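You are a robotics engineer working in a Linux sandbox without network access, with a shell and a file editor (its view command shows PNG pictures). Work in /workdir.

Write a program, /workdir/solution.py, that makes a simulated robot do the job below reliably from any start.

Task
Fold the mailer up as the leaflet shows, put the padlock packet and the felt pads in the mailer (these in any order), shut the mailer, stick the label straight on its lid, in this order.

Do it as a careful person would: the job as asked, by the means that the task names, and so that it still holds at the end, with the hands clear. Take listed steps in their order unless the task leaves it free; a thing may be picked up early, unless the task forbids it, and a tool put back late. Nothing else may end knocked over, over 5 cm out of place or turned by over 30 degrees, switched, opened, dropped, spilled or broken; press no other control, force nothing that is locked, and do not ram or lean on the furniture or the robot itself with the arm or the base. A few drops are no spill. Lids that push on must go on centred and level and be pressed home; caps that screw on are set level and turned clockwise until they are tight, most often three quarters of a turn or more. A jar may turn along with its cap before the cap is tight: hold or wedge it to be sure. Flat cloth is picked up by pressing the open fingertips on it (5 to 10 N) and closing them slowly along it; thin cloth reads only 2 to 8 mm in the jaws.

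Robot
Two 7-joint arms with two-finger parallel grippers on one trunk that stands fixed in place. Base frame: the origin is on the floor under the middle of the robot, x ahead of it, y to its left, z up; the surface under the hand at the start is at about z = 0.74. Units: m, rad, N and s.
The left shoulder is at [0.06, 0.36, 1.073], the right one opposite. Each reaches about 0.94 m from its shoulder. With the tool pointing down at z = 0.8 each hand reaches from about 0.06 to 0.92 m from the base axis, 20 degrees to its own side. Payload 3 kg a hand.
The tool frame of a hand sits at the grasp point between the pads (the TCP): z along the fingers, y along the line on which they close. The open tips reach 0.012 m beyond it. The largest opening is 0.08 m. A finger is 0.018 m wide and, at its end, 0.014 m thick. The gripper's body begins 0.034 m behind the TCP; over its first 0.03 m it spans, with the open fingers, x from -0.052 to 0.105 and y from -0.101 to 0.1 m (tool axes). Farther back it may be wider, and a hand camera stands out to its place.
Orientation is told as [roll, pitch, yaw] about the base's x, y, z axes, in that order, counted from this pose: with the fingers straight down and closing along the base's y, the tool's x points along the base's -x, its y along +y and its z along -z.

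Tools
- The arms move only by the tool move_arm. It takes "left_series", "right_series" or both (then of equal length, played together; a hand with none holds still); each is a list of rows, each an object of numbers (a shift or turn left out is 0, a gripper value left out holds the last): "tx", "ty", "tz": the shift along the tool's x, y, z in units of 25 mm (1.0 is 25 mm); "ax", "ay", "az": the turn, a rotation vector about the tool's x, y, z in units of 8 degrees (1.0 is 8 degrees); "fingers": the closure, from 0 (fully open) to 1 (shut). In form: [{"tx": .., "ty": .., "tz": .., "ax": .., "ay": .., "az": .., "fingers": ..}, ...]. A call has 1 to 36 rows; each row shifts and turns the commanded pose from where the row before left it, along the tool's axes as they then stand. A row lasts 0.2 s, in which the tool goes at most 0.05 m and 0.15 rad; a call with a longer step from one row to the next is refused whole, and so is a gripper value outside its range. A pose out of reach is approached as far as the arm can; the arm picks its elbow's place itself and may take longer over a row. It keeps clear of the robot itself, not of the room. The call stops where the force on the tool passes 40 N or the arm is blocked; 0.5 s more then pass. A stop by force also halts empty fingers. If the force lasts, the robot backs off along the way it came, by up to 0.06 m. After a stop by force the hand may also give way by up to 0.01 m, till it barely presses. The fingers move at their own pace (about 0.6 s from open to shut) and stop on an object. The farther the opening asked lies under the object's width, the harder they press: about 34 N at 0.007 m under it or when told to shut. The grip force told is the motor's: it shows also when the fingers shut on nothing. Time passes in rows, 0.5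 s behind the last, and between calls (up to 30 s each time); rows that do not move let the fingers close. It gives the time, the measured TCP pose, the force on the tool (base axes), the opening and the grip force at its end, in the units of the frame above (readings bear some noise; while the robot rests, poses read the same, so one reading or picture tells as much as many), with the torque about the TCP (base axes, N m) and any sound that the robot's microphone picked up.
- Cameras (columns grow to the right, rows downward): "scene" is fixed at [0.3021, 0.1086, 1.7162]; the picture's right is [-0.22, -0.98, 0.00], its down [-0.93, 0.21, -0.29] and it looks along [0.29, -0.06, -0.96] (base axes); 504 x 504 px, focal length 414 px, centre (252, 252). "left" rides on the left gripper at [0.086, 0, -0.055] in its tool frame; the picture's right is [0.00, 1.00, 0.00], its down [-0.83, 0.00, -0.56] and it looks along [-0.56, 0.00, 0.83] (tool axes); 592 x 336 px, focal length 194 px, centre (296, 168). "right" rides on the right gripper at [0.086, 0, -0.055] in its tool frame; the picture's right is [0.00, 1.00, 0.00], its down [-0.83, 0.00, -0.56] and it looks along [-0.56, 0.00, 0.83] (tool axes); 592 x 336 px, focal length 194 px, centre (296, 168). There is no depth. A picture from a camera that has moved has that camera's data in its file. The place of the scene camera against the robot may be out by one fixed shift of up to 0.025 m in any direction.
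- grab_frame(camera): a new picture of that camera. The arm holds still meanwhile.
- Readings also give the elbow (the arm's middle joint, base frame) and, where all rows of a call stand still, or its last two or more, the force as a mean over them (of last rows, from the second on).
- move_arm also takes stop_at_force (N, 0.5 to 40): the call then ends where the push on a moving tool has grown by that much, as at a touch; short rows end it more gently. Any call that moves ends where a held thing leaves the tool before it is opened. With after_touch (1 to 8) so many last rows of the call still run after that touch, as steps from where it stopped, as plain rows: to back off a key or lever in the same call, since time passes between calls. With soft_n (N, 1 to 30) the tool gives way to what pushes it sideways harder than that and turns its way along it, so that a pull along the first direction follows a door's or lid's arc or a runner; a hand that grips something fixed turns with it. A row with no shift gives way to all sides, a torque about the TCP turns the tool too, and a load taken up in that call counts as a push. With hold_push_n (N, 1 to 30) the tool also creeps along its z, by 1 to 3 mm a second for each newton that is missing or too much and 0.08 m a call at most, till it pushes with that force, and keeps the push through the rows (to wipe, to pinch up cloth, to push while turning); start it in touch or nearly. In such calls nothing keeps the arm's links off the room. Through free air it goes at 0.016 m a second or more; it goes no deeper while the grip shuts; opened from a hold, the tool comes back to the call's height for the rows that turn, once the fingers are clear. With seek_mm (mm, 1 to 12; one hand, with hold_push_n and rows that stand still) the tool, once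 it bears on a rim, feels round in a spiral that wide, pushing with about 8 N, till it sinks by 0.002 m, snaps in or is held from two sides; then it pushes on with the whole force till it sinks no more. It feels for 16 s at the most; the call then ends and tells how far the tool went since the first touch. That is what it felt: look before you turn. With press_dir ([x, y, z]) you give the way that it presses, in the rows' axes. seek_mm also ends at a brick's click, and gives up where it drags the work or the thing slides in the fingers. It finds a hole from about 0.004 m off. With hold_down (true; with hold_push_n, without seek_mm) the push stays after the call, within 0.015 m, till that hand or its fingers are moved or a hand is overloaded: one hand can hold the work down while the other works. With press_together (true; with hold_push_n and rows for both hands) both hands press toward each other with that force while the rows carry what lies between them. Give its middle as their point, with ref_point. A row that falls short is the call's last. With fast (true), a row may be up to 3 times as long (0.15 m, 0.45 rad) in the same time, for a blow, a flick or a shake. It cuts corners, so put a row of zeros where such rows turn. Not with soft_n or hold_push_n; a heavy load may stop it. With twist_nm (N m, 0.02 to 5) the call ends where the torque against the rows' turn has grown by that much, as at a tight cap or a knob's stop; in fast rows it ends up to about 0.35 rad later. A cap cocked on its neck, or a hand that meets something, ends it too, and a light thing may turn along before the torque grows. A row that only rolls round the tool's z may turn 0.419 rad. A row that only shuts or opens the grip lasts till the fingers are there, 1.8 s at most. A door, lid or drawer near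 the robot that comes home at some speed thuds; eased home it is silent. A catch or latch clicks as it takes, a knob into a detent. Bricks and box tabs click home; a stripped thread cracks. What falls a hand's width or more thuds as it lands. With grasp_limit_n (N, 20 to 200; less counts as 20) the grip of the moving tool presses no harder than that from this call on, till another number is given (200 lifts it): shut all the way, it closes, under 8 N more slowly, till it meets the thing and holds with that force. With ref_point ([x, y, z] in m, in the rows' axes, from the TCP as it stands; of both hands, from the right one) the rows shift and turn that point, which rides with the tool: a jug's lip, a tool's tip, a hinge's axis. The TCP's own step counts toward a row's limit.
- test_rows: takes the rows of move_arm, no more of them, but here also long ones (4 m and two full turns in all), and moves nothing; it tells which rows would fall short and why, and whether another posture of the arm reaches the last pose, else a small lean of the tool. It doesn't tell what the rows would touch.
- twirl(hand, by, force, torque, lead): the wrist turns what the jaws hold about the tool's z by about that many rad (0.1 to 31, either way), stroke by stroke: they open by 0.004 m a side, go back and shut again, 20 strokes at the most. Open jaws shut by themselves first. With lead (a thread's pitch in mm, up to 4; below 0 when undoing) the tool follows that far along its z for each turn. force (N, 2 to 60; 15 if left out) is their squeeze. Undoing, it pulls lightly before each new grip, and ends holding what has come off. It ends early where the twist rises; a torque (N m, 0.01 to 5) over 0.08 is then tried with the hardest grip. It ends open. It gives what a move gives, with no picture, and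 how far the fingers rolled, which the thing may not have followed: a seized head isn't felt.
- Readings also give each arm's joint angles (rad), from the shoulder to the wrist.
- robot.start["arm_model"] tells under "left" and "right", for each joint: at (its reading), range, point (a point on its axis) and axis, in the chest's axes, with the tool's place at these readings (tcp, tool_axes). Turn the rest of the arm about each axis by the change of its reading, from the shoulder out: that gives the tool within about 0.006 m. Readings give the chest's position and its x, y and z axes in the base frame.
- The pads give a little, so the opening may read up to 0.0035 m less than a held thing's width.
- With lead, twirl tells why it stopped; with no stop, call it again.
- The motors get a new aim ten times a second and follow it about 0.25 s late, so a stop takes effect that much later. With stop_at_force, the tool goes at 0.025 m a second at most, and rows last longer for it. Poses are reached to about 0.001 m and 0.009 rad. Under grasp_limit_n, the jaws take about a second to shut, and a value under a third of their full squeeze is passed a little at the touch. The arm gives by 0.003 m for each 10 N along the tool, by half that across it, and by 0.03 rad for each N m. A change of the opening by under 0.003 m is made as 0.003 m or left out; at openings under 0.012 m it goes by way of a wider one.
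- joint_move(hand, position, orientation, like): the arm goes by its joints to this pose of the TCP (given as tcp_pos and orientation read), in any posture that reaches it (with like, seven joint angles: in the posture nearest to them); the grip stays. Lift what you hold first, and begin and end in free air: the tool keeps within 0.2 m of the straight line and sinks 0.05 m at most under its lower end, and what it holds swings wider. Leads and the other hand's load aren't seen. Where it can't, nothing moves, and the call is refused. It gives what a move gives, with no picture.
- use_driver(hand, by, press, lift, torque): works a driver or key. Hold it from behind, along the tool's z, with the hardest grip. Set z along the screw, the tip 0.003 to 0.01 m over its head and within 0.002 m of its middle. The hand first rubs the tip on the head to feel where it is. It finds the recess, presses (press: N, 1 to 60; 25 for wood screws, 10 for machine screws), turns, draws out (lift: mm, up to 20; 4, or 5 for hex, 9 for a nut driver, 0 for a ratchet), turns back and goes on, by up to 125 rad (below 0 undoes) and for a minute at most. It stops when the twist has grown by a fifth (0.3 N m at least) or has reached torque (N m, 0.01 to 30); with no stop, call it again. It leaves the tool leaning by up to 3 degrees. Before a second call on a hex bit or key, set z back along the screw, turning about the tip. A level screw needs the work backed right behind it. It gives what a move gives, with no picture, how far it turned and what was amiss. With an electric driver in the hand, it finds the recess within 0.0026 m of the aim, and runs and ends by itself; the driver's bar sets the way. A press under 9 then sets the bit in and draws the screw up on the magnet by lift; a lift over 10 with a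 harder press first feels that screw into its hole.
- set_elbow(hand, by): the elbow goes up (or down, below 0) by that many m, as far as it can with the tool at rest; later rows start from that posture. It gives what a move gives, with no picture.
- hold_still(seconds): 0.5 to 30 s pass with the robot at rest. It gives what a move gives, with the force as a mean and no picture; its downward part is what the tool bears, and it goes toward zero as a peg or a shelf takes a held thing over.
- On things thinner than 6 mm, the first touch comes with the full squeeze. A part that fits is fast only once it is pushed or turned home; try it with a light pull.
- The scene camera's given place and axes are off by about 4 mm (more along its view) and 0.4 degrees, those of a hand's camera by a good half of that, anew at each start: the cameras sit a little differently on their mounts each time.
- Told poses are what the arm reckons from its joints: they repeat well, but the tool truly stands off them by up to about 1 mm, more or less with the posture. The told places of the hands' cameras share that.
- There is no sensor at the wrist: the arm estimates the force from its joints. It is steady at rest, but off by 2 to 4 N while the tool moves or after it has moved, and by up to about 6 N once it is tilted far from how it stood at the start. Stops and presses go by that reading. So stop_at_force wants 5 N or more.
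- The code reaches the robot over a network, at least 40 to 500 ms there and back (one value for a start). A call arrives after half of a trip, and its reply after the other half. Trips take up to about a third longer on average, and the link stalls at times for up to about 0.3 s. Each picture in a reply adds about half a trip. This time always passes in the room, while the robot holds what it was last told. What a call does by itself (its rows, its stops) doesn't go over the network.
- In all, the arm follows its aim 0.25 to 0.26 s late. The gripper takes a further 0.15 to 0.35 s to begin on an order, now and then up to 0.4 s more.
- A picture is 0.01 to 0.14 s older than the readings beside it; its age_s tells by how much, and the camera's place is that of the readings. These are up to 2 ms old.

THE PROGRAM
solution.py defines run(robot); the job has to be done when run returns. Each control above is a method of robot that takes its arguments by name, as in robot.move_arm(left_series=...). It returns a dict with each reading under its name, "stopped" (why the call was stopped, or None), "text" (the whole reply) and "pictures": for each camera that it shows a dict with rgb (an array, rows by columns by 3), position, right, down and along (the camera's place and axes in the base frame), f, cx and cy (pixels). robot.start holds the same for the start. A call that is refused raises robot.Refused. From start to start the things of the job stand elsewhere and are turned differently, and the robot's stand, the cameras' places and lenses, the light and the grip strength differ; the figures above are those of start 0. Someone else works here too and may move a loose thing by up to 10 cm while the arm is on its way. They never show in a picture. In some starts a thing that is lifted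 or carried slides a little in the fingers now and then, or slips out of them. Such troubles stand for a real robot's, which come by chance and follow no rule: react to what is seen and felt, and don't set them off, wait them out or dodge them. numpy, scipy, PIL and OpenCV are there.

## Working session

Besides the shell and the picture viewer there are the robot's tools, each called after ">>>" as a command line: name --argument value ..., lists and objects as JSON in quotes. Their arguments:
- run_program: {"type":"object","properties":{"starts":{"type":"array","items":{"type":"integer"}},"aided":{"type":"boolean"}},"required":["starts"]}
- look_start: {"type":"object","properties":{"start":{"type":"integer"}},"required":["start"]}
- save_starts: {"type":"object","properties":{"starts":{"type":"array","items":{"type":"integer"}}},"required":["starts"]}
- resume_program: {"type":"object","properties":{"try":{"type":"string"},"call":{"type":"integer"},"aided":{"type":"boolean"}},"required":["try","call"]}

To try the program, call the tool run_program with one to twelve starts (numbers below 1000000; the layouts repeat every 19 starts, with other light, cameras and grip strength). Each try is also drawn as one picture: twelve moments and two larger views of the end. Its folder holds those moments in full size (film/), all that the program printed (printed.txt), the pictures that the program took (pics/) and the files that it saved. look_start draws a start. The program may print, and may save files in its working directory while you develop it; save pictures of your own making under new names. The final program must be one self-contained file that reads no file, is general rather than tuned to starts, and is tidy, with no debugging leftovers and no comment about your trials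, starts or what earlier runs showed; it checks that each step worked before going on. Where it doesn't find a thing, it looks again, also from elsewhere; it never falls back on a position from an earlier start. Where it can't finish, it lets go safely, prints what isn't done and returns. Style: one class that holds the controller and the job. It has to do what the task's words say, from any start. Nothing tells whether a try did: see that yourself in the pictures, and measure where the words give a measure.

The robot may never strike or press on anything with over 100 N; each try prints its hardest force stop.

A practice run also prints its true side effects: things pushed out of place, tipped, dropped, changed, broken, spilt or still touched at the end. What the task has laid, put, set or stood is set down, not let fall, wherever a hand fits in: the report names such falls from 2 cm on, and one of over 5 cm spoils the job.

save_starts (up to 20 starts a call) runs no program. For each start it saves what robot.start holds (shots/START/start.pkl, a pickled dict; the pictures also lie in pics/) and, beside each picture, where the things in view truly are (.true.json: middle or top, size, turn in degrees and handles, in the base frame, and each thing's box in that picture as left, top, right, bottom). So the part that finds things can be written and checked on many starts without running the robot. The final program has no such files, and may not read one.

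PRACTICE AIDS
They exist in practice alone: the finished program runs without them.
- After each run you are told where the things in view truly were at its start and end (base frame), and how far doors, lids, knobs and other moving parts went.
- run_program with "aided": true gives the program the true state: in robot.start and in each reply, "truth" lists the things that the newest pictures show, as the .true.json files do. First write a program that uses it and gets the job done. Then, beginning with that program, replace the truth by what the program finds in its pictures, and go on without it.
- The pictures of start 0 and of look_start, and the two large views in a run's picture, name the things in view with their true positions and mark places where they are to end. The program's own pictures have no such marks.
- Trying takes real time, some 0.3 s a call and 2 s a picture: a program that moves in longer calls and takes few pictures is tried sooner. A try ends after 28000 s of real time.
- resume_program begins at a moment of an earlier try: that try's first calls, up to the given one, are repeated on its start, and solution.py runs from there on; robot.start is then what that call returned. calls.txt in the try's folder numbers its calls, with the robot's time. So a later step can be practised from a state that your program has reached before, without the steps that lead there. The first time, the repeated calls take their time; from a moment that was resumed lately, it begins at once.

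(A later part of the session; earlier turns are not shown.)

>>> run_program --starts '[0,8,12,9,14]' --aided true

```text
start 0: the program ran to its end; ended at 512 s after 227 calls; force stops 0; side effects: none; picture: runs/044_start0/film.png
truly, at the start (base frame, m): mailer middle [0.5, 0.056, 0.741], turned -118.0 degrees; padlock packet middle [0.691, 0.295, 0.765], turned -19.0 degrees; mailer inside top [0.503, 0.054, 0.743], turned -118.0 degrees; felt pads middle [0.729, 0.387, 0.763], turned -28.0 degrees; address label middle [0.631, -0.258, 0.815], turned -68.0 degrees; label feeder middle [0.668, -0.243, 0.777], turned -68.0 degrees; mailer left front ear middle [0.477, 0.205, 0.741], turned to -0.0 degrees (shut 90.0, open 0.0); mailer left inner wall middle [0.593, 0.232, 0.741], turned to 0.0 degrees (shut 90.0, open 0.0); mailer left wall top middle [0.577, 0.202, 0.741], turned to 0.0 degrees (shut 90.0, open 0.0); mailer left outer wall middle [0.56, 0.171, 0.741], turned to -0.0 degrees (shut 90.0, open 0.0); mailer right lid wing middle [0.607, -0.126, 0.741], turned to 0.0 degrees (shut 90.0, open 0.0); mailer front wall middle [0.42, 0.098, 0.741], turned to 0.0 degrees (shut 90.0, open 0.0); mailer right back ear middle [0.522, -0.093, 0.741], turned to 0.0 degrees (shut 90.0, open 0.0); mailer tuck flap middle [0.734, -0.068, 0.741], turned to -0.0 degrees (shut 90.0, open 0.0); order board middle [0.71, 0.341, 0.747], turned -23.0 degrees; mailer lid middle [0.658, -0.028, 0.741], turned to -0.0 degrees (shut 90.0, open 0.0)
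truly, at the end (base frame, m): mailer middle [0.459, 0.002, 0.741], turned -90.0 degrees; padlock packet middle [0.46, -0.03, 0.754], turned 0.0 degrees; mailer inside top [0.463, 0.002, 0.743], turned -90.0 degrees; felt pads middle [0.461, 0.037, 0.752], turned 1.0 degrees; address label middle [0.631, -0.258, 0.815], turned -68.0 degrees; mailer left wall top middle [0.459, 0.097, 0.805], turned to 85.3 degrees (shut 90.0, open 0.0); mailer left inner wall middle [0.459, 0.094, 0.774], turned to 94.0 degrees (shut 90.0, open 0.0); mailer left outer wall middle [0.459, 0.101, 0.773], turned to 89.6 degrees (shut 90.0, open 0.0); mailer back wall middle [0.518, 0.002, 0.773], turned to 90.3 degrees (shut 90.0, open 0.0); mailer lid middle [0.561, 0.003, 0.843], turned to -48.8 degrees (shut 90.0, open 0.0); mailer front wall middle [0.4, 0.002, 0.773], turned to 90.3 degrees (shut 90.0, open 0.0); mailer left lid wing middle [0.561, 0.113, 0.843], turned to 0.0 degrees (shut 90.0, open 0.0); mailer right wall top middle [0.46, -0.093, 0.805], turned to 86.3 degrees (shut 90.0, open 0.0); mailer right inner wall middle [0.46, -0.089, 0.774], turned to 93.1 degrees (shut 90.0, open 0.0); mailer tuck flap middle [0.601, 0.003, 0.908], turned to 54.8 degrees (shut 90.0, open 0.0); mailer right outer wall middle [0.46, -0.096, 0.773], turned to 89.6 degrees (shut 90.0, open 0.0)
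truly, parts that move: mailer left front ear turns from 90 (shut) to 0 (open) degrees: -0 at the start, -59 to 150.9 on the way, 89.5 at the end; mailer left inner wall turns from 90 (shut) to 0 (open) degrees: 0 at the start, 0 to 120.6 on the way, 94 at the end; mailer left wall top turns from 90 (shut) to 0 (open) degrees: 0 at the start, 0 to 88.3 on the way, 85.3 at the end; mailer left outer wall turns from 90 (shut) to 0 (open) degrees: -0 at the start, -0 to 90.5 on the way, 89.6 at the end; mailer right lid wing turns from 90 (shut) to 0 (open) degrees: 0 at the start, -1.5 to 0.2 on the way, -1.4 at the end; mailer front wall turns from 90 (shut) to 0 (open) degrees: 0 at the start, 0 to 156.7 on the way, 90.3 at the end; mailer right back ear turns from 90 (shut) to 0 (open) degrees: 0 at the start, -7.3 to 160.7 on the way, 89.5 at the end; mailer tuck flap turns from 90 (shut) to 0 (open) degrees: -0 at the start, -1.3 to 103.1 on the way, 54.8 at the end

start 8: the program ran to its end; ended at 506 s after 219 calls; force stops 1, the hardest at 40 N; side effects: none; picture: runs/044_start8/film.png
truly, at the start (base frame, m): mailer middle [0.366, -0.046, 0.741], turned -103.0 degrees; padlock packet middle [0.405, 0.326, 0.765], turned -123.0 degrees; mailer inside top [0.37, -0.047, 0.743], turned -103.0 degrees; felt pads middle [0.485, 0.266, 0.763], turned -132.0 degrees; address label middle [0.494, -0.343, 0.815], turned -94.0 degrees; mailer right lid wing middle [0.516, -0.195, 0.741], turned to 0.0 degrees (shut 90.0, open 0.0); label feeder middle [0.534, -0.346, 0.777], turned -94.0 degrees; mailer right back ear middle [0.425, -0.185, 0.741], turned to 0.0 degrees (shut 90.0, open 0.0); mailer lid middle [0.541, -0.088, 0.741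], turned to -0.0 degrees (shut 90.0, open 0.0); order board middle [0.445, 0.296, 0.747], turned -127.0 degrees; mailer back wall middle [0.454, -0.067, 0.741], turned to -0.0 degrees (shut 90.0, open 0.0); mailer right outer wall middle [0.336, -0.173, 0.741], turned to -0.0 degrees (shut 90.0, open 0.0); mailer tuck flap middle [0.624, -0.107, 0.741], turned to -0.0 degrees (shut 90.0, open 0.0); mailer right wall top middle [0.328, -0.206, 0.741], turned to 0.0 degrees (shut 90.0, open 0.0); mailer right inner wall middle [0.32, -0.24, 0.741], turned to 0.0 degrees (shut 90.0, open 0.0); mailer left inner wall middle [0.412, 0.148, 0.741], turned to 0.0 degrees (shut 90.0, open 0.0)
truly, at the end (base frame, m): mailer middle [0.413, -0.053, 0.741], turned -91.0 degrees; padlock packet middle [0.405, 0.326, 0.765], turned -123.0 degrees; mailer inside top [0.417, -0.053, 0.743], turned -91.0 degrees; felt pads middle [0.485, 0.266, 0.763], turned -132.0 degrees; address label middle [0.494, -0.343, 0.815], turned -94.0 degrees; mailer tuck flap middle [0.549, -0.056, 0.931], turned to 2.8 degrees (shut 90.0, open 0.0); mailer left lid wing middle [0.515, 0.055, 0.855], turned to 0.0 degrees (shut 90.0, open 0.0); mailer right lid wing middle [0.51, -0.166, 0.855], turned to 0.2 degrees (shut 90.0, open 0.0); mailer lid middle [0.513, -0.056, 0.854], turned to -11.4 degrees (shut 90.0, open 0.0); mailer left front ear middle [0.381, 0.044, 0.772], turned to 85.3 degrees (shut 90.0, open 0.0); mailer left back ear middle [0.456, 0.044, 0.777], turned to 83.2 degrees (shut 90.0, open 0.0); mailer left wall top middle [0.417, 0.112, 0.742], turned to -0.0 degrees (shut 90.0, open 0.0); mailer left inner wall middle [0.417, 0.146, 0.742], turned to -0.0 degrees (shut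 90.0, open 0.0); mailer left outer wall middle [0.416, 0.077, 0.742], turned to 0.1 degrees (shut 90.0, open 0.0); mailer front wall middle [0.353, -0.052, 0.773], turned to 88.7 degrees (shut 90.0, open 0.0); mailer back wall middle [0.48, -0.055, 0.772], turned to 75.4 degrees (shut 90.0, open 0.0)
truly, parts that move: mailer right lid wing turns from 90 (shut) to 0 (open) degrees: 0 at the start, 0 to 0.3 on the way, 0.2 at the end; mailer right back ear turns from 90 (shut) to 0 (open) degrees: 0 at the start, -4 to 0.5 on the way, -0.7 at the end; mailer lid turns from 90 (shut) to 0 (open) degrees: -0 at the start, -32.3 to 6.1 on the way, -11.4 at the end; mailer back wall turns from 90 (shut) to 0 (open) degrees: -0 at the start, -0 to 136.6 on the way, 75.4 at the end; mailer right outer wall turns from 90 (shut) to 0 (open) degrees: -0 at the start, -0 to 2.1 on the way, 0.2 at the end; mailer tuck flap turns from 90 (shut) to 0 (open) degrees: -0 at the start, -1.8 to 15.1 on the way, 2.8 at the end; mailer right wall top turns from 90 (shut) to 0 (open) degrees: 0 at the start, -0.1 to 3.9 on the way, 1 at the end; mailer right inner wall turns from 90 (shut) to 0 (open) degrees: 0 at the start, 0 to 3.3 on the way, 1.1 at the end

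start 12: the program ran to its end; ended at 360 s after 150 calls; force stops 5, the hardest at 48 N; side effects: order flap is still touched; order left inner is still touched; picture: runs/044_start12/film.png
truly, at the start (base frame, m): mailer middle [0.459, -0.032, 0.741], turned -75.0 degrees; padlock packet middle [0.526, 0.414, 0.765], turned -158.0 degrees; mailer inside top [0.463, -0.031, 0.743], turned -75.0 degrees; felt pads middle [0.557, 0.319, 0.763], turned -167.0 degrees; address label middle [0.538, -0.323, 0.815], turned -119.0 degrees; order board middle [0.541, 0.366, 0.747], turned -162.0 degrees; mailer left inner wall middle [0.406, 0.16, 0.741], turned to 0.0 degrees (shut 90.0, open 0.0); label feeder middle [0.573, -0.342, 0.777], turned -119.0 degrees; mailer left wall top middle [0.415, 0.127, 0.741], turned to 0.0 degrees (shut 90.0, open 0.0); mailer right inner wall middle [0.512, -0.224, 0.741], turned to 0.0 degrees (shut 90.0, open 0.0); mailer right wall top middle [0.503, -0.191, 0.741], turned to 0.0 degrees (shut 90.0, open 0.0); mailer left back ear middle [0.513, 0.108, 0.741], turned to 0.0 degrees (shut 90.0, open 0.0); mailer left outer wall middle [0.424, 0.093, 0.741], turned to -0.0 degrees (shut 90.0, open 0.0); mailer right back ear middle [0.577, -0.125, 0.741], turned to 0.0 degrees (shut 90.0, open 0.0); mailer right outer wall middle [0.493, -0.157, 0.741], turned to -0.0 degrees (shut 90.0, open 0.0); mailer right lid wing middle [0.662, -0.091, 0.741], turned to 0.0 degrees (shut 90.0, open 0.0)
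truly, at the end (base frame, m): mailer middle [0.464, -0.062, 0.743], turned -89.0 degrees; padlock packet middle [0.526, 0.414, 0.765], turned -158.0 degrees; mailer inside top [0.468, -0.062, 0.744], turned -89.0 degrees; felt pads middle [0.557, 0.319, 0.763], turned -167.0 degrees; address label middle [0.538, -0.323, 0.815], turned -119.0 degrees; mailer left inner wall middle [0.462, 0.047, 0.799], turned to -1.3 degrees (shut 90.0, open 0.0); mailer left front ear middle [0.43, 0.033, 0.772], turned to 88.7 degrees (shut 90.0, open 0.0); mailer tuck flap middle [0.538, -0.058, 0.947], turned to 4.3 degrees (shut 90.0, open 0.0); mailer left wall top middle [0.462, 0.079, 0.786], turned to 115.7 degrees (shut 90.0, open 0.0); mailer left outer wall middle [0.462, 0.059, 0.763], turned to 44.0 degrees (shut 90.0, open 0.0); mailer left back ear middle [0.494, 0.034, 0.771], turned to 88.1 degrees (shut 90.0, open 0.0); mailer left lid wing middle [0.527, 0.051, 0.862], turned to 0.0 degrees (shut 90.0, open 0.0); mailer lid middle [0.528, -0.06, 0.863], turned to -10.1 degrees (shut 90.0, open 0.0); mailer front wall middle [0.405, -0.063, 0.774], turned to 89.6 degrees (shut 90.0, open 0.0); mailer right lid wing middle [0.53, -0.17, 0.865], turned to 0.2 degrees (shut 90.0, open 0.0); mailer back wall middle [0.522, -0.061, 0.775], turned to 92.3 degrees (shut 90.0, open 0.0)
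truly, parts that move: mailer left inner wall turns from 90 (shut) to 0 (open) degrees: 0 at the start, -8.4 to 120.6 on the way, -1.3 at the end; mailer left wall top turns from 90 (shut) to 0 (open) degrees: 0 at the start, 0 to 119.4 on the way, 115.7 at the end; mailer right inner wall turns from 90 (shut) to 0 (open) degrees: 0 at the start, 0 to 3.3 on the way, 1.2 at the end; mailer right wall top turns from 90 (shut) to 0 (open) degrees: 0 at the start, 0 to 3.8 on the way, 1.1 at the end; mailer left back ear turns from 90 (shut) to 0 (open) degrees: 0 at the start, -7.7 to 148.8 on the way, 88.1 at the end; mailer left outer wall turns from 90 (shut) to 0 (open) degrees: -0 at the start, -0 to 90.5 on the way, 44 at the end; mailer right back ear turns from 90 (shut) to 0 (open) degrees: 0 at the start, -7.7 to 0.4 on the way, -0.7 at the end; mailer right outer wall turns from 90 (shut) to 0 (open) degrees: -0 at the start, -0 to 2.1 on the way, 0.7 at the end

start 9: the program ran to its end; ended at 459 s after 192 calls; force stops 0; side effects: none; picture: runs/044_start9/film.png
truly, at the start (base frame, m): mailer middle [0.476, -0.071, 0.741], turned -58.0 degrees; padlock packet middle [0.472, 0.295, 0.765], turned -158.0 degrees; mailer inside top [0.479, -0.068, 0.743], turned -58.0 degrees; felt pads middle [0.502, 0.199, 0.763], turned -167.0 degrees; address label middle [0.54, -0.449, 0.815], turned -75.0 degrees; mailer right inner wall middle [0.582, -0.239, 0.741], turned to 0.0 degrees (shut 90.0, open 0.0); mailer right wall top middle [0.564, -0.21, 0.741], turned to 0.0 degrees (shut 90.0, open 0.0); mailer right outer wall middle [0.545, -0.18, 0.741], turned to -0.0 degrees (shut 90.0, open 0.0); mailer right front ear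 middle [0.465, -0.221, 0.741], turned to -0.0 degrees (shut 90.0, open 0.0); mailer left lid wing middle [0.569, 0.119, 0.741], turned to 0.0 degrees (shut 90.0, open 0.0); label feeder middle [0.579, -0.438, 0.777], turned -75.0 degrees; mailer tuck flap middle [0.7, 0.071, 0.741], turned to -0.0 degrees (shut 90.0, open 0.0); mailer right back ear middle [0.616, -0.125, 0.741], turned to 0.0 degrees (shut 90.0, open 0.0); order board middle [0.487, 0.247, 0.747], turned -162.0 degrees; mailer lid middle [0.628, 0.025, 0.741], turned to -0.0 degrees (shut 90.0, open 0.0); mailer front wall middle [0.4, -0.119, 0.741], turned to 0.0 degrees (shut 90.0, open 0.0)
truly, at the end (base frame, m): mailer middle [0.474, -0.121, 0.741], turned -91.0 degrees; padlock packet middle [0.472, 0.295, 0.765], turned -158.0 degrees; mailer inside top [0.478, -0.121, 0.743], turned -91.0 degrees; felt pads middle [0.502, 0.199, 0.763], turned -167.0 degrees; address label middle [0.54, -0.449, 0.815], turned -75.0 degrees; mailer tuck flap middle [0.556, -0.122, 0.945], turned to 2.4 degrees (shut 90.0, open 0.0); mailer left lid wing middle [0.543, -0.011, 0.862], turned to 0.0 degrees (shut 90.0, open 0.0); mailer right lid wing middle [0.541, -0.232, 0.862], turned to 0.2 degrees (shut 90.0, open 0.0); mailer left wall top middle [0.475, -0.025, 0.805], turned to 89.1 degrees (shut 90.0, open 0.0); mailer lid middle [0.542, -0.122, 0.861], turned to -11.4 degrees (shut 90.0, open 0.0); mailer left outer wall middle [0.475, -0.022, 0.773], turned to 89.6 degrees (shut 90.0, open 0.0); mailer left inner wall middle [0.475, -0.029, 0.774], turned to 90.2 degrees (shut 90.0, open 0.0); mailer front wall middle [0.415, -0.12, 0.773], turned to 89.8 degrees (shut 90.0, open 0.0); mailer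 back wall middle [0.532, -0.121, 0.773], turned to 91.2 degrees (shut 90.0, open 0.0); mailer right back ear middle [0.531, -0.243, 0.772], turned to -0.6 degrees (shut 90.0, open 0.0); order board middle [0.487, 0.247, 0.747], turned -162.0 degrees
truly, parts that move: mailer right inner wall turns from 90 (shut) to 0 (open) degrees: 0 at the start, 0 to 3.3 on the way, 1.1 at the end; mailer right wall top turns from 90 (shut) to 0 (open) degrees: 0 at the start, 0 to 3.9 on the way, 1 at the end; mailer right outer wall turns from 90 (shut) to 0 (open) degrees: -0 at the start, -0 to 2.1 on the way, 0.4 at the end; mailer right front ear turns from 90 (shut) to 0 (open) degrees: -0 at the start, -56.8 to -0 on the way, -25.7 at the end; mailer left lid wing turns from 90 (shut) to 0 (open) degrees: 0 at the start, 0 to 0.1 on the way, 0 at the end; mailer tuck flap turns from 90 (shut) to 0 (open) degrees: -0 at the start, -1.4 to 13.7 on the way, 2.4 at the end; mailer right back ear turns from 90 (shut) to 0 (open) degrees: 0 at the start, -8.6 to 0.1 on the way, -0.6 at the end; mailer lid turns from 90 (shut) to 0 (open) degrees: -0 at the start, -31.7 to 3.4 on the way, -11.4 at the end

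start 14: the program ran to its end; ended at 530 s after 231 calls; force stops 0; side effects: none; picture: runs/044_start14/film.png
truly, at the start (base frame, m): mailer middle [0.485, -0.03, 0.741], turned -91.0 degrees; padlock packet middle [0.571, 0.37, 0.765], turned -161.0 degrees; mailer inside top [0.489, -0.03, 0.743], turned -91.0 degrees; felt pads middle [0.598, 0.274, 0.763], turned -170.0 degrees; address label middle [0.606, -0.434, 0.815], turned -88.0 degrees; mailer left inner wall middle [0.49, 0.169, 0.741], turned to 0.0 degrees (shut 90.0, open 0.0); mailer left wall top middle [0.489, 0.135, 0.741], turned to 0.0 degrees (shut 90.0, open 0.0); order board middle [0.585, 0.322, 0.747], turned -165.0 degrees; mailer left outer wall middle [0.488, 0.1, 0.741], turned to -0.0 degrees (shut 90.0, open 0.0); mailer left back ear middle [0.577, 0.089, 0.741], turned to 0.0 degrees (shut 90.0, open 0.0); mailer right lid wing middle [0.662, -0.145, 0.741], turned to 0.0 degrees (shut 90.0, open 0.0); mailer right back ear middle [0.571, -0.153, 0.741], turned to 0.0 degrees (shut 90.0, open 0.0); mailer right wall top middle [0.481, -0.195, 0.741], turned to 0.0 degrees (shut 90.0, open 0.0); mailer right inner wall middle [0.48, -0.229, 0.741], turned to 0.0 degrees (shut 90.0, open 0.0); mailer left front ear middle [0.399, 0.093, 0.741], turned to -0.0 degrees (shut 90.0, open 0.0); mailer left lid wing middle [0.668, 0.076, 0.741], turned to 0.0 degrees (shut 90.0, open 0.0)
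truly, at the end (base frame, m): mailer middle [0.45, -0.047, 0.741], turned -90.0 degrees; padlock packet middle [0.453, -0.08, 0.754], turned -180.0 degrees; mailer inside top [0.454, -0.047, 0.743], turned -90.0 degrees; felt pads middle [0.451, -0.013, 0.752], turned -180.0 degrees; address label middle [0.606, -0.434, 0.815], turned -88.0 degrees; mailer left wall top middle [0.45, 0.048, 0.805], turned to 81.0 degrees (shut 90.0, open 0.0); mailer left inner wall middle [0.45, 0.044, 0.775], turned to 98.3 degrees (shut 90.0, open 0.0); mailer left outer wall middle [0.45, 0.051, 0.773], turned to 89.6 degrees (shut 90.0, open 0.0); mailer back wall middle [0.509, -0.047, 0.773], turned to 90.2 degrees (shut 90.0, open 0.0); mailer front wall middle [0.391, -0.048, 0.773], turned to 89.8 degrees (shut 90.0, open 0.0); mailer lid middle [0.552, -0.047, 0.843], turned to -48.6 degrees (shut 90.0, open 0.0); mailer left lid wing middle [0.552, 0.063, 0.843], turned to 0.0 degrees (shut 90.0, open 0.0); mailer right wall top middle [0.45, -0.143, 0.804], turned to 92.5 degrees (shut 90.0, open 0.0); mailer right inner wall middle [0.45, -0.139, 0.773], turned to 86.8 degrees (shut 90.0, open 0.0); mailer tuck flap middle [0.591, -0.047, 0.909], turned to 54.9 degrees (shut 90.0, open 0.0); mailer right outer wall middle [0.45, -0.146, 0.773], turned to 89.6 degrees (shut 90.0, open 0.0)
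truly, parts that move: mailer left inner wall turns from 90 (shut) to 0 (open) degrees: 0 at the start, 0 to 120.5 on the way, 98.3 at the end; mailer left wall top turns from 90 (shut) to 0 (open) degrees: 0 at the start, -0.1 to 83.4 on the way, 81 at the end; mailer left outer wall turns from 90 (shut) to 0 (open) degrees: -0 at the start, -0 to 90.7 on the way, 89.6 at the end; mailer left back ear turns from 90 (shut) to 0 (open) degrees: 0 at the start, -5.9 to 146 on the way, 89.5 at the end; mailer right lid wing turns from 90 (shut) to 0 (open) degrees: 0 at the start, -0.8 to 0.3 on the way, -0.8 at the end; mailer right back ear turns from 90 (shut) to 0 (open) degrees: 0 at the start, -5.9 to 161.6 on the way, 89.5 at the end; mailer right wall top turns from 90 (shut) to 0 (open) degrees: 0 at the start, -0.1 to 98.7 on the way, 92.5 at the end; mailer right inner wall turns from 90 (shut) to 0 (open) degrees: 0 at the start, 0 to 110 on the way, 86.8 at the end
```

```bash
cd /workdir && cat > lg <<'E'
#!/bin/bash
# lg run from-pattern [n] [width] [file]: compact log
awk -v p="$2" '$0~p{f=1} f' /workdir/runs/$1/${5:-log}.txt | awk '/^        [~a-zA-Z]/{printf " >>%s\n",substr($0,8);next}{print}' | sed -E 's/~?[lr](FE|BE|OW|WT|IW)=(8[7-9]|9[0-3]|-?[0-4]) //g; s/~?(FW|BW)=(89|90|91) //g; s/: call ([0-9]+), t=[0-9]+/ #\1/' | cut -c1-${4:-220} | head -${3:-30}
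E
chmod +x lg; for s in 0 14; do echo "### $s"; ./lg 044_start$s "== pack" 14; done; echo "### 9"; ./lg 044_start9 "== raise_side" 22
```

```text
### 0
### 14
### 9
== raise_side_wall rFE=-26 ~LID=-13 BW=69 lIW=42 lBE=85 lWT=26 lOW=50 box[0 0 1|0] t0 #100
   look@523 moved 2 share 0.81 box [120. 450.  -1.] err [ 1.3 -0.1 -0.5] BW:69 FW:91 lIW:41 lOW:50 lWT:26 LID:-13 | rFE=-26 ~LID=-13 ~BW=69 lIW=42 lBE=85 lWT=26 lOW=50 box[-1 0 1|1] t0
== take_flap ~rFE=-26 TF=14 LID=-10 BW=68 lIW=42 lBE=84 lWT=26 lOW=49 box[-1 2 5|1] t3 #107
== stand_lid ~rFE=-26 TF=5 LID=-9 lIW=42 lWT=26 lOW=49 box[-3 4 2|1] t0 #108
117 297.1 roll_inner_w:814 L[-94 -7 34] e[-0 1 11|0] F[-8 -2 32] g11.0/8N {body/lWT 1, body/lIW 1, f+/lFE 1, f+/lOW 0, f+/lWT 0, f-/lIW 0}
 >> ~rFE=-26 TF=4 LID=-10 lIW=114 lWT=66 box[1 6 1|1] t0
120 302.4 roll_inner_w:813 L[-96 -8 39] g9.9/26N {f+/lFE 2, f+/lOW 0, f+/lWT 0, f-/lFE 2, f-/lIW 0} STOP row 7 (left hand): the held thing left the tool; the commanded pose i
 >> ~rFE=-26 TF=5 LID=-10 lIW=121 lWT=58 box[-1 5 2|1] t0
122 305.8 roll_inner_w:814 L[-95 -7 35] e[-1 1 11|0] F[-11 -5 33] g10.1/26N {body/lWT 0, body/lIW 1, f+/lFE 2, f+/lOW 0, f+/lWT 0, f-/lFE 2, f-/lIW 0}
 >> ~rFE=-26 TF=4 LID=-10 lIW=119 lWT=60 box[-0 6 2|1] t0
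== roll_inner_wall -> False ~rFE=-26 TF=4 LID=-9 lIW=96 lWT=83 box[-1 7 1|1] t0 #129
   look@523 moved 8 share 0.71 box [121. 457.  -1.] err [ 1.8  0.4 -0.8] BW:92 FW:90 lIW:17 lOW:91 lWT:54 LID:-11 TF:5 | ~rFE=-26 TF=2 ~LID=-11 lIW=96 lWT=83 box[-2 -0 1|1] t0
== take_flap ~rFE=-26 TF=4 LID=-10 lIW=96 lWT=83 box[-3 1 2|-0] t0 #138
== stand_lid ~rFE=-26 TF=6 LID=-11 lIW=96 lWT=83 box[-3 4 2|-0] t0 #139
143 355.8 roll_inner_w:813 L[-95 -8 40] g10.1/26N {f+/lOW 0, f+/lWT 0, f-/lFE 2, f-/lIW 0} STOP row 8 (left hand): the held thing left the tool; the commanded pose i
 >> ~rFE=-26 TF=6 LID=-11 lIW=100 lWT=80 box[0 5 2|1] t0
== roll_inner_wall -> False ~rFE=-26 TF=4 LID=-9 box[-1 8 1|1] t0 #160
   look@523 moved 8 share 0.74 box [123. 466.  -1.] err [ 2.7  0.6 -0.9] BW:91 FW:90 lIW:11 lOW:90 lWT:60 LID:-10 TF:-18 | ~rFE=-26 TF=2 ~LID=-11 box[-3 -1 1|1] t0
== take_flap ~rFE=-26 LID=-15 box[-4 -18 10|-0] t5 #169
== stand_lid ~rFE=-26 TF=4 LID=-9 box[-3 6 2|-0] t0 #170
== roll_inner_wall -> False ~rFE=-26 TF=4 LID=-9 box[-2 8 1|-0] t0 #190
EXC Trouble('the left wall does not lock') [('f', 8), ('wrap', 82), ('fold_left_side', 736)]
```

```bash
cd /workdir && for s in 0 14; do echo "### $s"; tail -12 runs/044_start$s/log.txt | cut -c1-250; done; echo; grep -n "EXC" runs/044_*/log.txt | cut -c1-200
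```

```text
### 0
== pick_packet -> True ~lFE=90 ~lIW=94 ~lWT=85 ~lOW=90 ~FW=90 rBE=90 TF=55 ~LID=-49 ~BW=90 rWT=86 rOW=90 rIW=93 lBE=90 rFE=90 pad[-295 231 104|-19 t0] fel[-387 269 23|-28 t0] box[-2 -1 1|0] t0: call 176, t=433
   look@880 moved 3 share 0.84 box [ -3. 460.   0.] err [-0.7  0.6  0.1] LID:-48 TF:56 | ~lFE=90 lIW=94 lWT=85 ~lOW=90 FW=90 rBE=90 ~TF=55 LID=-49 BW=90 rWT=86 rOW=90 rIW=93 ~lBE=90 rFE=90 pad[35 -10 104|-0 t0] fel[-384 270 23|-28 t0] box[1 -1 1|-0] 
== lay_packet -> True ~lFE=90 ~lIW=94 lWT=85 ~lOW=90 FW=90 rBE=90 TF=55 LID=-49 BW=90 rWT=86 rOW=90 rIW=93 ~lBE=90 rFE=90 pad[33 0 14|-0 t0] fel[-384 270 23|-28 t0] box[1 -1 1|-0] t0: call 186, t=449
193 459.6 pick_packet:867 L[-383 271 27] g68.8 STOP row 10 (left hand): the force on the tool changed by as much as was a
== pick_packet -> True ~lFE=90 ~lIW=94 ~lWT=85 ~lOW=90 ~FW=90 rBE=90 TF=55 LID=-49 ~BW=90 rWT=86 rOW=90 rIW=93 ~lBE=90 rFE=90 pad[33 0 14|-0 t0] fel[-384 270 106|-28 t0] box[1 -1 1|-0] t0: call 195, t=465
   look@880 moved 2 share 0.81 box [ -1. 460.   0.] err [0.8 0.9 0.5] LID:-50 TF:56 | lFE=90 lIW=94 lWT=85 lOW=90 FW=90 ~rBE=90 ~TF=55 LID=-49 BW=90 rWT=86 ~rOW=90 rIW=93 lBE=90 ~rFE=90 pad[31 -0 14|-0 t0] fel[-38 -10 106|-0 t0] box[-1 -1 1|-0] t0
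== lay_packet -> False lFE=90 lIW=94 lWT=85 lOW=90 FW=90 ~rBE=90 TF=55 LID=-49 BW=90 rWT=86 ~rOW=90 ~rIW=93 lBE=90 ~rFE=90 pad[31 -0 14|-0 t0] fel[-36 1 12|1 t0] box[-1 -1 1|-0] t0: call 205, t=482
== pick_packet -> False lFE=90 lIW=94 lWT=85 lOW=90 FW=90 ~rBE=90 ~TF=55 LID=-49 BW=90 rWT=86 ~rOW=90 rIW=93 lBE=90 ~rFE=90 pad[31 -0 14|-0 t0] fel[-36 1 12|1 t0] box[-1 -1 1|-0] t0: call 212, t=490
== pick_packet -> False lFE=90 lIW=94 lWT=85 lOW=90 FW=90 ~rBE=90 ~TF=55 LID=-49 BW=90 rWT=86 ~rOW=90 rIW=93 lBE=90 ~rFE=90 pad[31 -0 14|-0 t0] fel[-36 1 12|1 t0] box[-1 -1 1|-0] t0: call 219, t=501
== pick_packet -> False lFE=90 lIW=94 lWT=85 lOW=90 FW=90 ~rBE=90 ~TF=55 LID=-49 BW=90 rWT=86 ~rOW=90 rIW=93 lBE=90 ~rFE=90 pad[31 -0 14|-0 t0] fel[-36 1 12|1 t0] box[-1 -1 1|-0] t0: call 226, t=512
EXC Trouble('the felt pads is not in the mailer') [('f', 11), ('wrap', 82), ('pack', 900)]
   (exc) ~lFE=90 lIW=94 lWT=85 lOW=90 FW=90 ~rBE=90 TF=55 LID=-49 BW=90 rWT=86 rOW=90 rIW=93 ~lBE=90 ~rFE=90 pad[31 -0 14|-0 t0] fel[-36 1 12|1 t0] box[-1 -1 1|-0] t0
### 14
== pick_packet -> True ~lIW=98 ~lWT=81 ~lOW=90 ~lBE=90 rBE=90 rWT=92 rIW=87 ~lFE=90 rOW=90 LID=-49 ~BW=90 TF=55 rFE=90 ~FW=90 pad[-421 121 104|-161 t0] fel[-324 148 23|-170 t0] box[-3 0 1|0] t0: call 180, t=449
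   look@880 moved 3 share 0.84 box [ 47. 450.   1.] err [ 0.1 -0.1  0.5] LID:-49 TF:55 | lIW=98 lWT=81 ~lOW=90 ~lBE=90 rBE=90 rWT=92 rIW=87 ~lFE=90 rOW=90 LID=-49 BW=90 ~TF=55 rFE=90 FW=90 pad[36 -11 103|179 t0] fel[-320 151 23|-171 t0] box[-0 0 1|-1
== lay_packet -> True ~lIW=98 lWT=81 ~lOW=90 ~lBE=90 rBE=90 rWT=92 rIW=87 ~lFE=90 rOW=90 LID=-49 BW=90 TF=55 rFE=90 FW=90 pad[33 3 14|-181 t0] fel[-320 151 23|-171 t0] box[-0 0 1|-1] t0: call 190, t=465
197 476.7 pick_packet:867 L[-320 150 26] g68.8 STOP row 9 (left hand): the force on the tool changed by as much as was as
== pick_packet -> True ~lIW=98 lWT=81 lOW=90 lBE=90 rBE=90 rWT=92 rIW=87 ~lFE=90 rOW=90 ~LID=-49 ~BW=90 ~TF=55 rFE=90 ~FW=90 pad[33 3 14|-181 t0] fel[-321 151 106|-171 t0] box[-0 0 1|-1] t0: call 199, t=482
   look@880 moved 1 share 0.81 box [ 48. 450.   0.] err [0.6 0.1 0.4] LID:-49 TF:55 | lIW=98 lWT=81 lOW=90 lBE=90 ~rBE=90 rWT=92 rIW=87 lFE=90 ~rOW=90 LID=-49 BW=90 ~TF=55 ~rFE=90 FW=90 pad[32 3 14|-180 t0] fel[-36 -10 106|-180 t0] box[-1 -0 1|-0] t0
== lay_packet -> False lIW=98 lWT=81 lOW=90 lBE=90 ~rBE=90 rWT=92 ~rIW=87 lFE=90 ~rOW=90 LID=-49 BW=90 TF=55 ~rFE=90 FW=90 pad[32 3 14|-180 t0] fel[-35 1 12|-180 t0] box[-1 -0 1|-0] t0: call 209, t=498
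== pick_packet -> False lIW=98 lWT=81 lOW=90 lBE=90 ~rBE=90 rWT=92 rIW=87 lFE=90 ~rOW=90 LID=-49 BW=90 ~TF=55 ~rFE=90 FW=90 pad[32 3 14|-180 t0] fel[-35 1 12|-180 t0] box[-1 -0 1|-0] t0: call 216, t=508
== pick_packet -> False lIW=98 lWT=81 lOW=90 lBE=90 ~rBE=90 rWT=92 rIW=87 lFE=90 ~rOW=90 LID=-49 BW=90 ~TF=55 ~rFE=90 FW=90 pad[32 3 14|-180 t0] fel[-35 1 12|-180 t0] box[-1 -0 1|-0] t0: call 223, t=519
== pick_packet -> False lIW=98 lWT=81 lOW=90 lBE=90 ~rBE=90 rWT=92 rIW=87 lFE=90 ~rOW=90 LID=-49 BW=90 ~TF=55 ~rFE=90 FW=90 pad[32 3 14|-180 t0] fel[-35 1 12|-180 t0] box[-1 -0 1|-0] t0: call 230, t=529
EXC Trouble('the felt pads is not in the mailer') [('f', 11), ('wrap', 82), ('pack', 900)]
   (exc) lIW=98 lWT=81 lOW=90 ~lBE=90 ~rBE=90 rWT=92 rIW=87 ~lFE=90 rOW=90 LID=-49 BW=90 TF=55 ~rFE=90 FW=90 pad[32 3 14|-180 t0] fel[-35 1 12|-180 t0] box[-1 -0 1|-0] t0

runs/044_start0/log.txt:45:EXC Trouble('the felt pads is not in the mailer') [('f', 11), ('wrap', 82), ('pack', 900)]
runs/044_start12/log.txt:36:EXC Trouble('the arm is held up') [('f', 8), ('wrap', 82), ('fold_left_side', 732), ('wrap', 82), ('roll_inner_wall', 810), ('work', 407), ('move', 391)]
runs/044_start14/log.txt:47:EXC Trouble('the felt pads is not in the mailer') [('f', 11), ('wrap', 82), ('pack', 900)]
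runs/044_start8/log.txt:55:EXC Trouble('the left wall does not lock') [('f', 8), ('wrap', 82), ('fold_left_side', 736)]
runs/044_start9/log.txt:39:EXC Trouble('the left wall does not lock') [('f', 8), ('wrap', 82), ('fold_left_side', 736)]
```

```bash
cd /workdir && ./lg 044_start9 "== stand_lid" 34 230 full
```

```text
== stand_lid ~rFE=-26 TF=5 LID=-9 lIW=42 lWT=26 lOW=49 box[-3 4 2|1] t0 #108
109 277.6 roll_inner_w:808 L[-190 -8 112]
 >> ~rFE=-26 TF=5 LID=-10 lIW=42 lWT=26 lOW=49 box[-3 4 2|1] t0
110 280.6 roll_inner_w:809 L[-99 -8 91] {f-/lIW 0}
 >> ~rFE=-26 TF=6 LID=-11 BW=92 lIW=52 lWT=34 box[-2 4 2|1] t0
111 284.4 roll_inner_w:810 L[-81 -8 39] g40.7 {f+/lOW 0, f+/lWT 1, f-/lIW 0}
 >> ~rFE=-26 TF=5 LID=-10 lWT=54 box[-1 5 1|1] t0
112 286.9 roll_inner_w:813 L[-95 -8 38] g11.5/5N {f+/lFE 2, f+/lOW 0, f+/lWT 0, f-/lIW 0}
 >> ~rFE=-26 TF=5 LID=-10 lIW=121 lWT=57 box[-0 5 1|1] t0
113 289.6 roll_inner_w:814 L[-95 -7 34] e[-1 1 11|0] F[-9 -4 30] g11.5/10N {body/lWT 1, body/lIW 0, f+/lFE 2, f+/lOW 0, f+/lWT 0, f-/lIW 0}
 >> ~rFE=-26 TF=5 LID=-10 lIW=113 lWT=66 box[-0 5 1|1] t0
114 291.0 roll_inner_w:816 L[-94 -7 34] e[0 1 9|1] F[-3 -2 21] g23.7 {body/lWT 1, body/lIW 1, f-/lIW 0}
 >> ~rFE=-26 TF=5 LID=-10 lIW=103 lWT=68 box[-0 5 1|1] t0
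115 292.4 roll_inner_w:819 L[-93 -8 39] g28.1 {f+/lOW 1, f+/lWT 2, f-/lIW 0}
 >> ~rFE=-26 TF=5 LID=-10 lIW=106 lWT=57 box[-2 5 2|1] t0
116 294.9 roll_inner_w:813 L[-94 -8 40] F[-1 -0 5] g10.6/7N {f+/lFE 2, f+/lOW 0, f+/lWT 0, f-/lFE 2, f-/lIW 0}
 >> ~rFE=-26 TF=4 LID=-10 lIW=120 lWT=60 box[1 6 1|1] t0
117 297.1 roll_inner_w:814 L[-94 -7 34] e[-0 1 11|0] F[-8 -2 32] g11.0/8N {body/lWT 1, body/lIW 1, f+/lFE 1, f+/lOW 0, f+/lWT 0, f-/lIW 0}
 >> ~rFE=-26 TF=4 LID=-10 lIW=114 lWT=66 box[1 6 1|1] t0
118 298.5 roll_inner_w:816 L[-94 -7 34] e[1 1 8|0] F[-1 0 22] g24.4 {body/lWT 1, body/lIW 1, f-/lIW 0}
 >> ~rFE=-26 TF=4 LID=-10 lIW=104 lWT=68 box[1 6 1|1] t0
119 299.9 roll_inner_w:819 L[-93 -8 41] g28.5 {f+/lOW 2, f+/lWT 2, f-/lIW 0}
 >> ~rFE=-26 TF=5 LID=-10 lIW=105 lWT=56 box[-2 5 1|1] t0
120 302.4 roll_inner_w:813 L[-96 -8 39] g9.9/26N {f+/lFE 2, f+/lOW 0, f+/lWT 0, f-/lFE 2, f-/lIW 0} STOP row 7 (left hand): the held thing left the tool; the commanded pose i
 >> ~rFE=-26 TF=5 LID=-10 lIW=121 lWT=58 box[-1 5 2|1] t0
121 303.6 roll_inner_w:813 L[-95 -8 39] F[-2 -0 4] g9.9/26N {f+/lFE 2, f+/lOW 0, f+/lWT 0, f-/lFE 2, f-/lIW 0}
 >> ~rFE=-26 TF=5 LID=-10 lIW=120 lWT=59 box[-0 6 2|1] t0
122 305.8 roll_inner_w:814 L[-95 -7 35] e[-1 1 11|0] F[-11 -5 33] g10.1/26N {body/lWT 0, body/lIW 1, f+/lFE 2, f+/lOW 0, f+/lWT 0, f-/lFE 2, f-/lIW 0}
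 >> ~rFE=-26 TF=4 LID=-10 lIW=119 lWT=60 box[-0 6 2|1] t0
123 307.2 roll_inner_w:816 L[-95 -7 34] e[0 1 8|0] F[-6 -4 24] g24.4 {body/lWT 1, body/lIW 1, f-/lIW 0}
 >> ~rFE=-26 TF=4 LID=-10 lIW=100 lWT=72 box[-0 6 2|1] t0
124 308.6 roll_inner_w:819 L[-93 -8 40] g28.5 {f+/lOW 0, f+/lWT 1, f-/lIW 0}
 >> ~rFE=-26 TF=4 LID=-10 lIW=102 lWT=58 box[-3 6 2|-0] t0
125 311.1 roll_inner_w:813 L[-94 -8 40] g10.8/11N {f+/lFE 2, f+/lOW 0, f+/lWT 0, f-/lIW 0}
```

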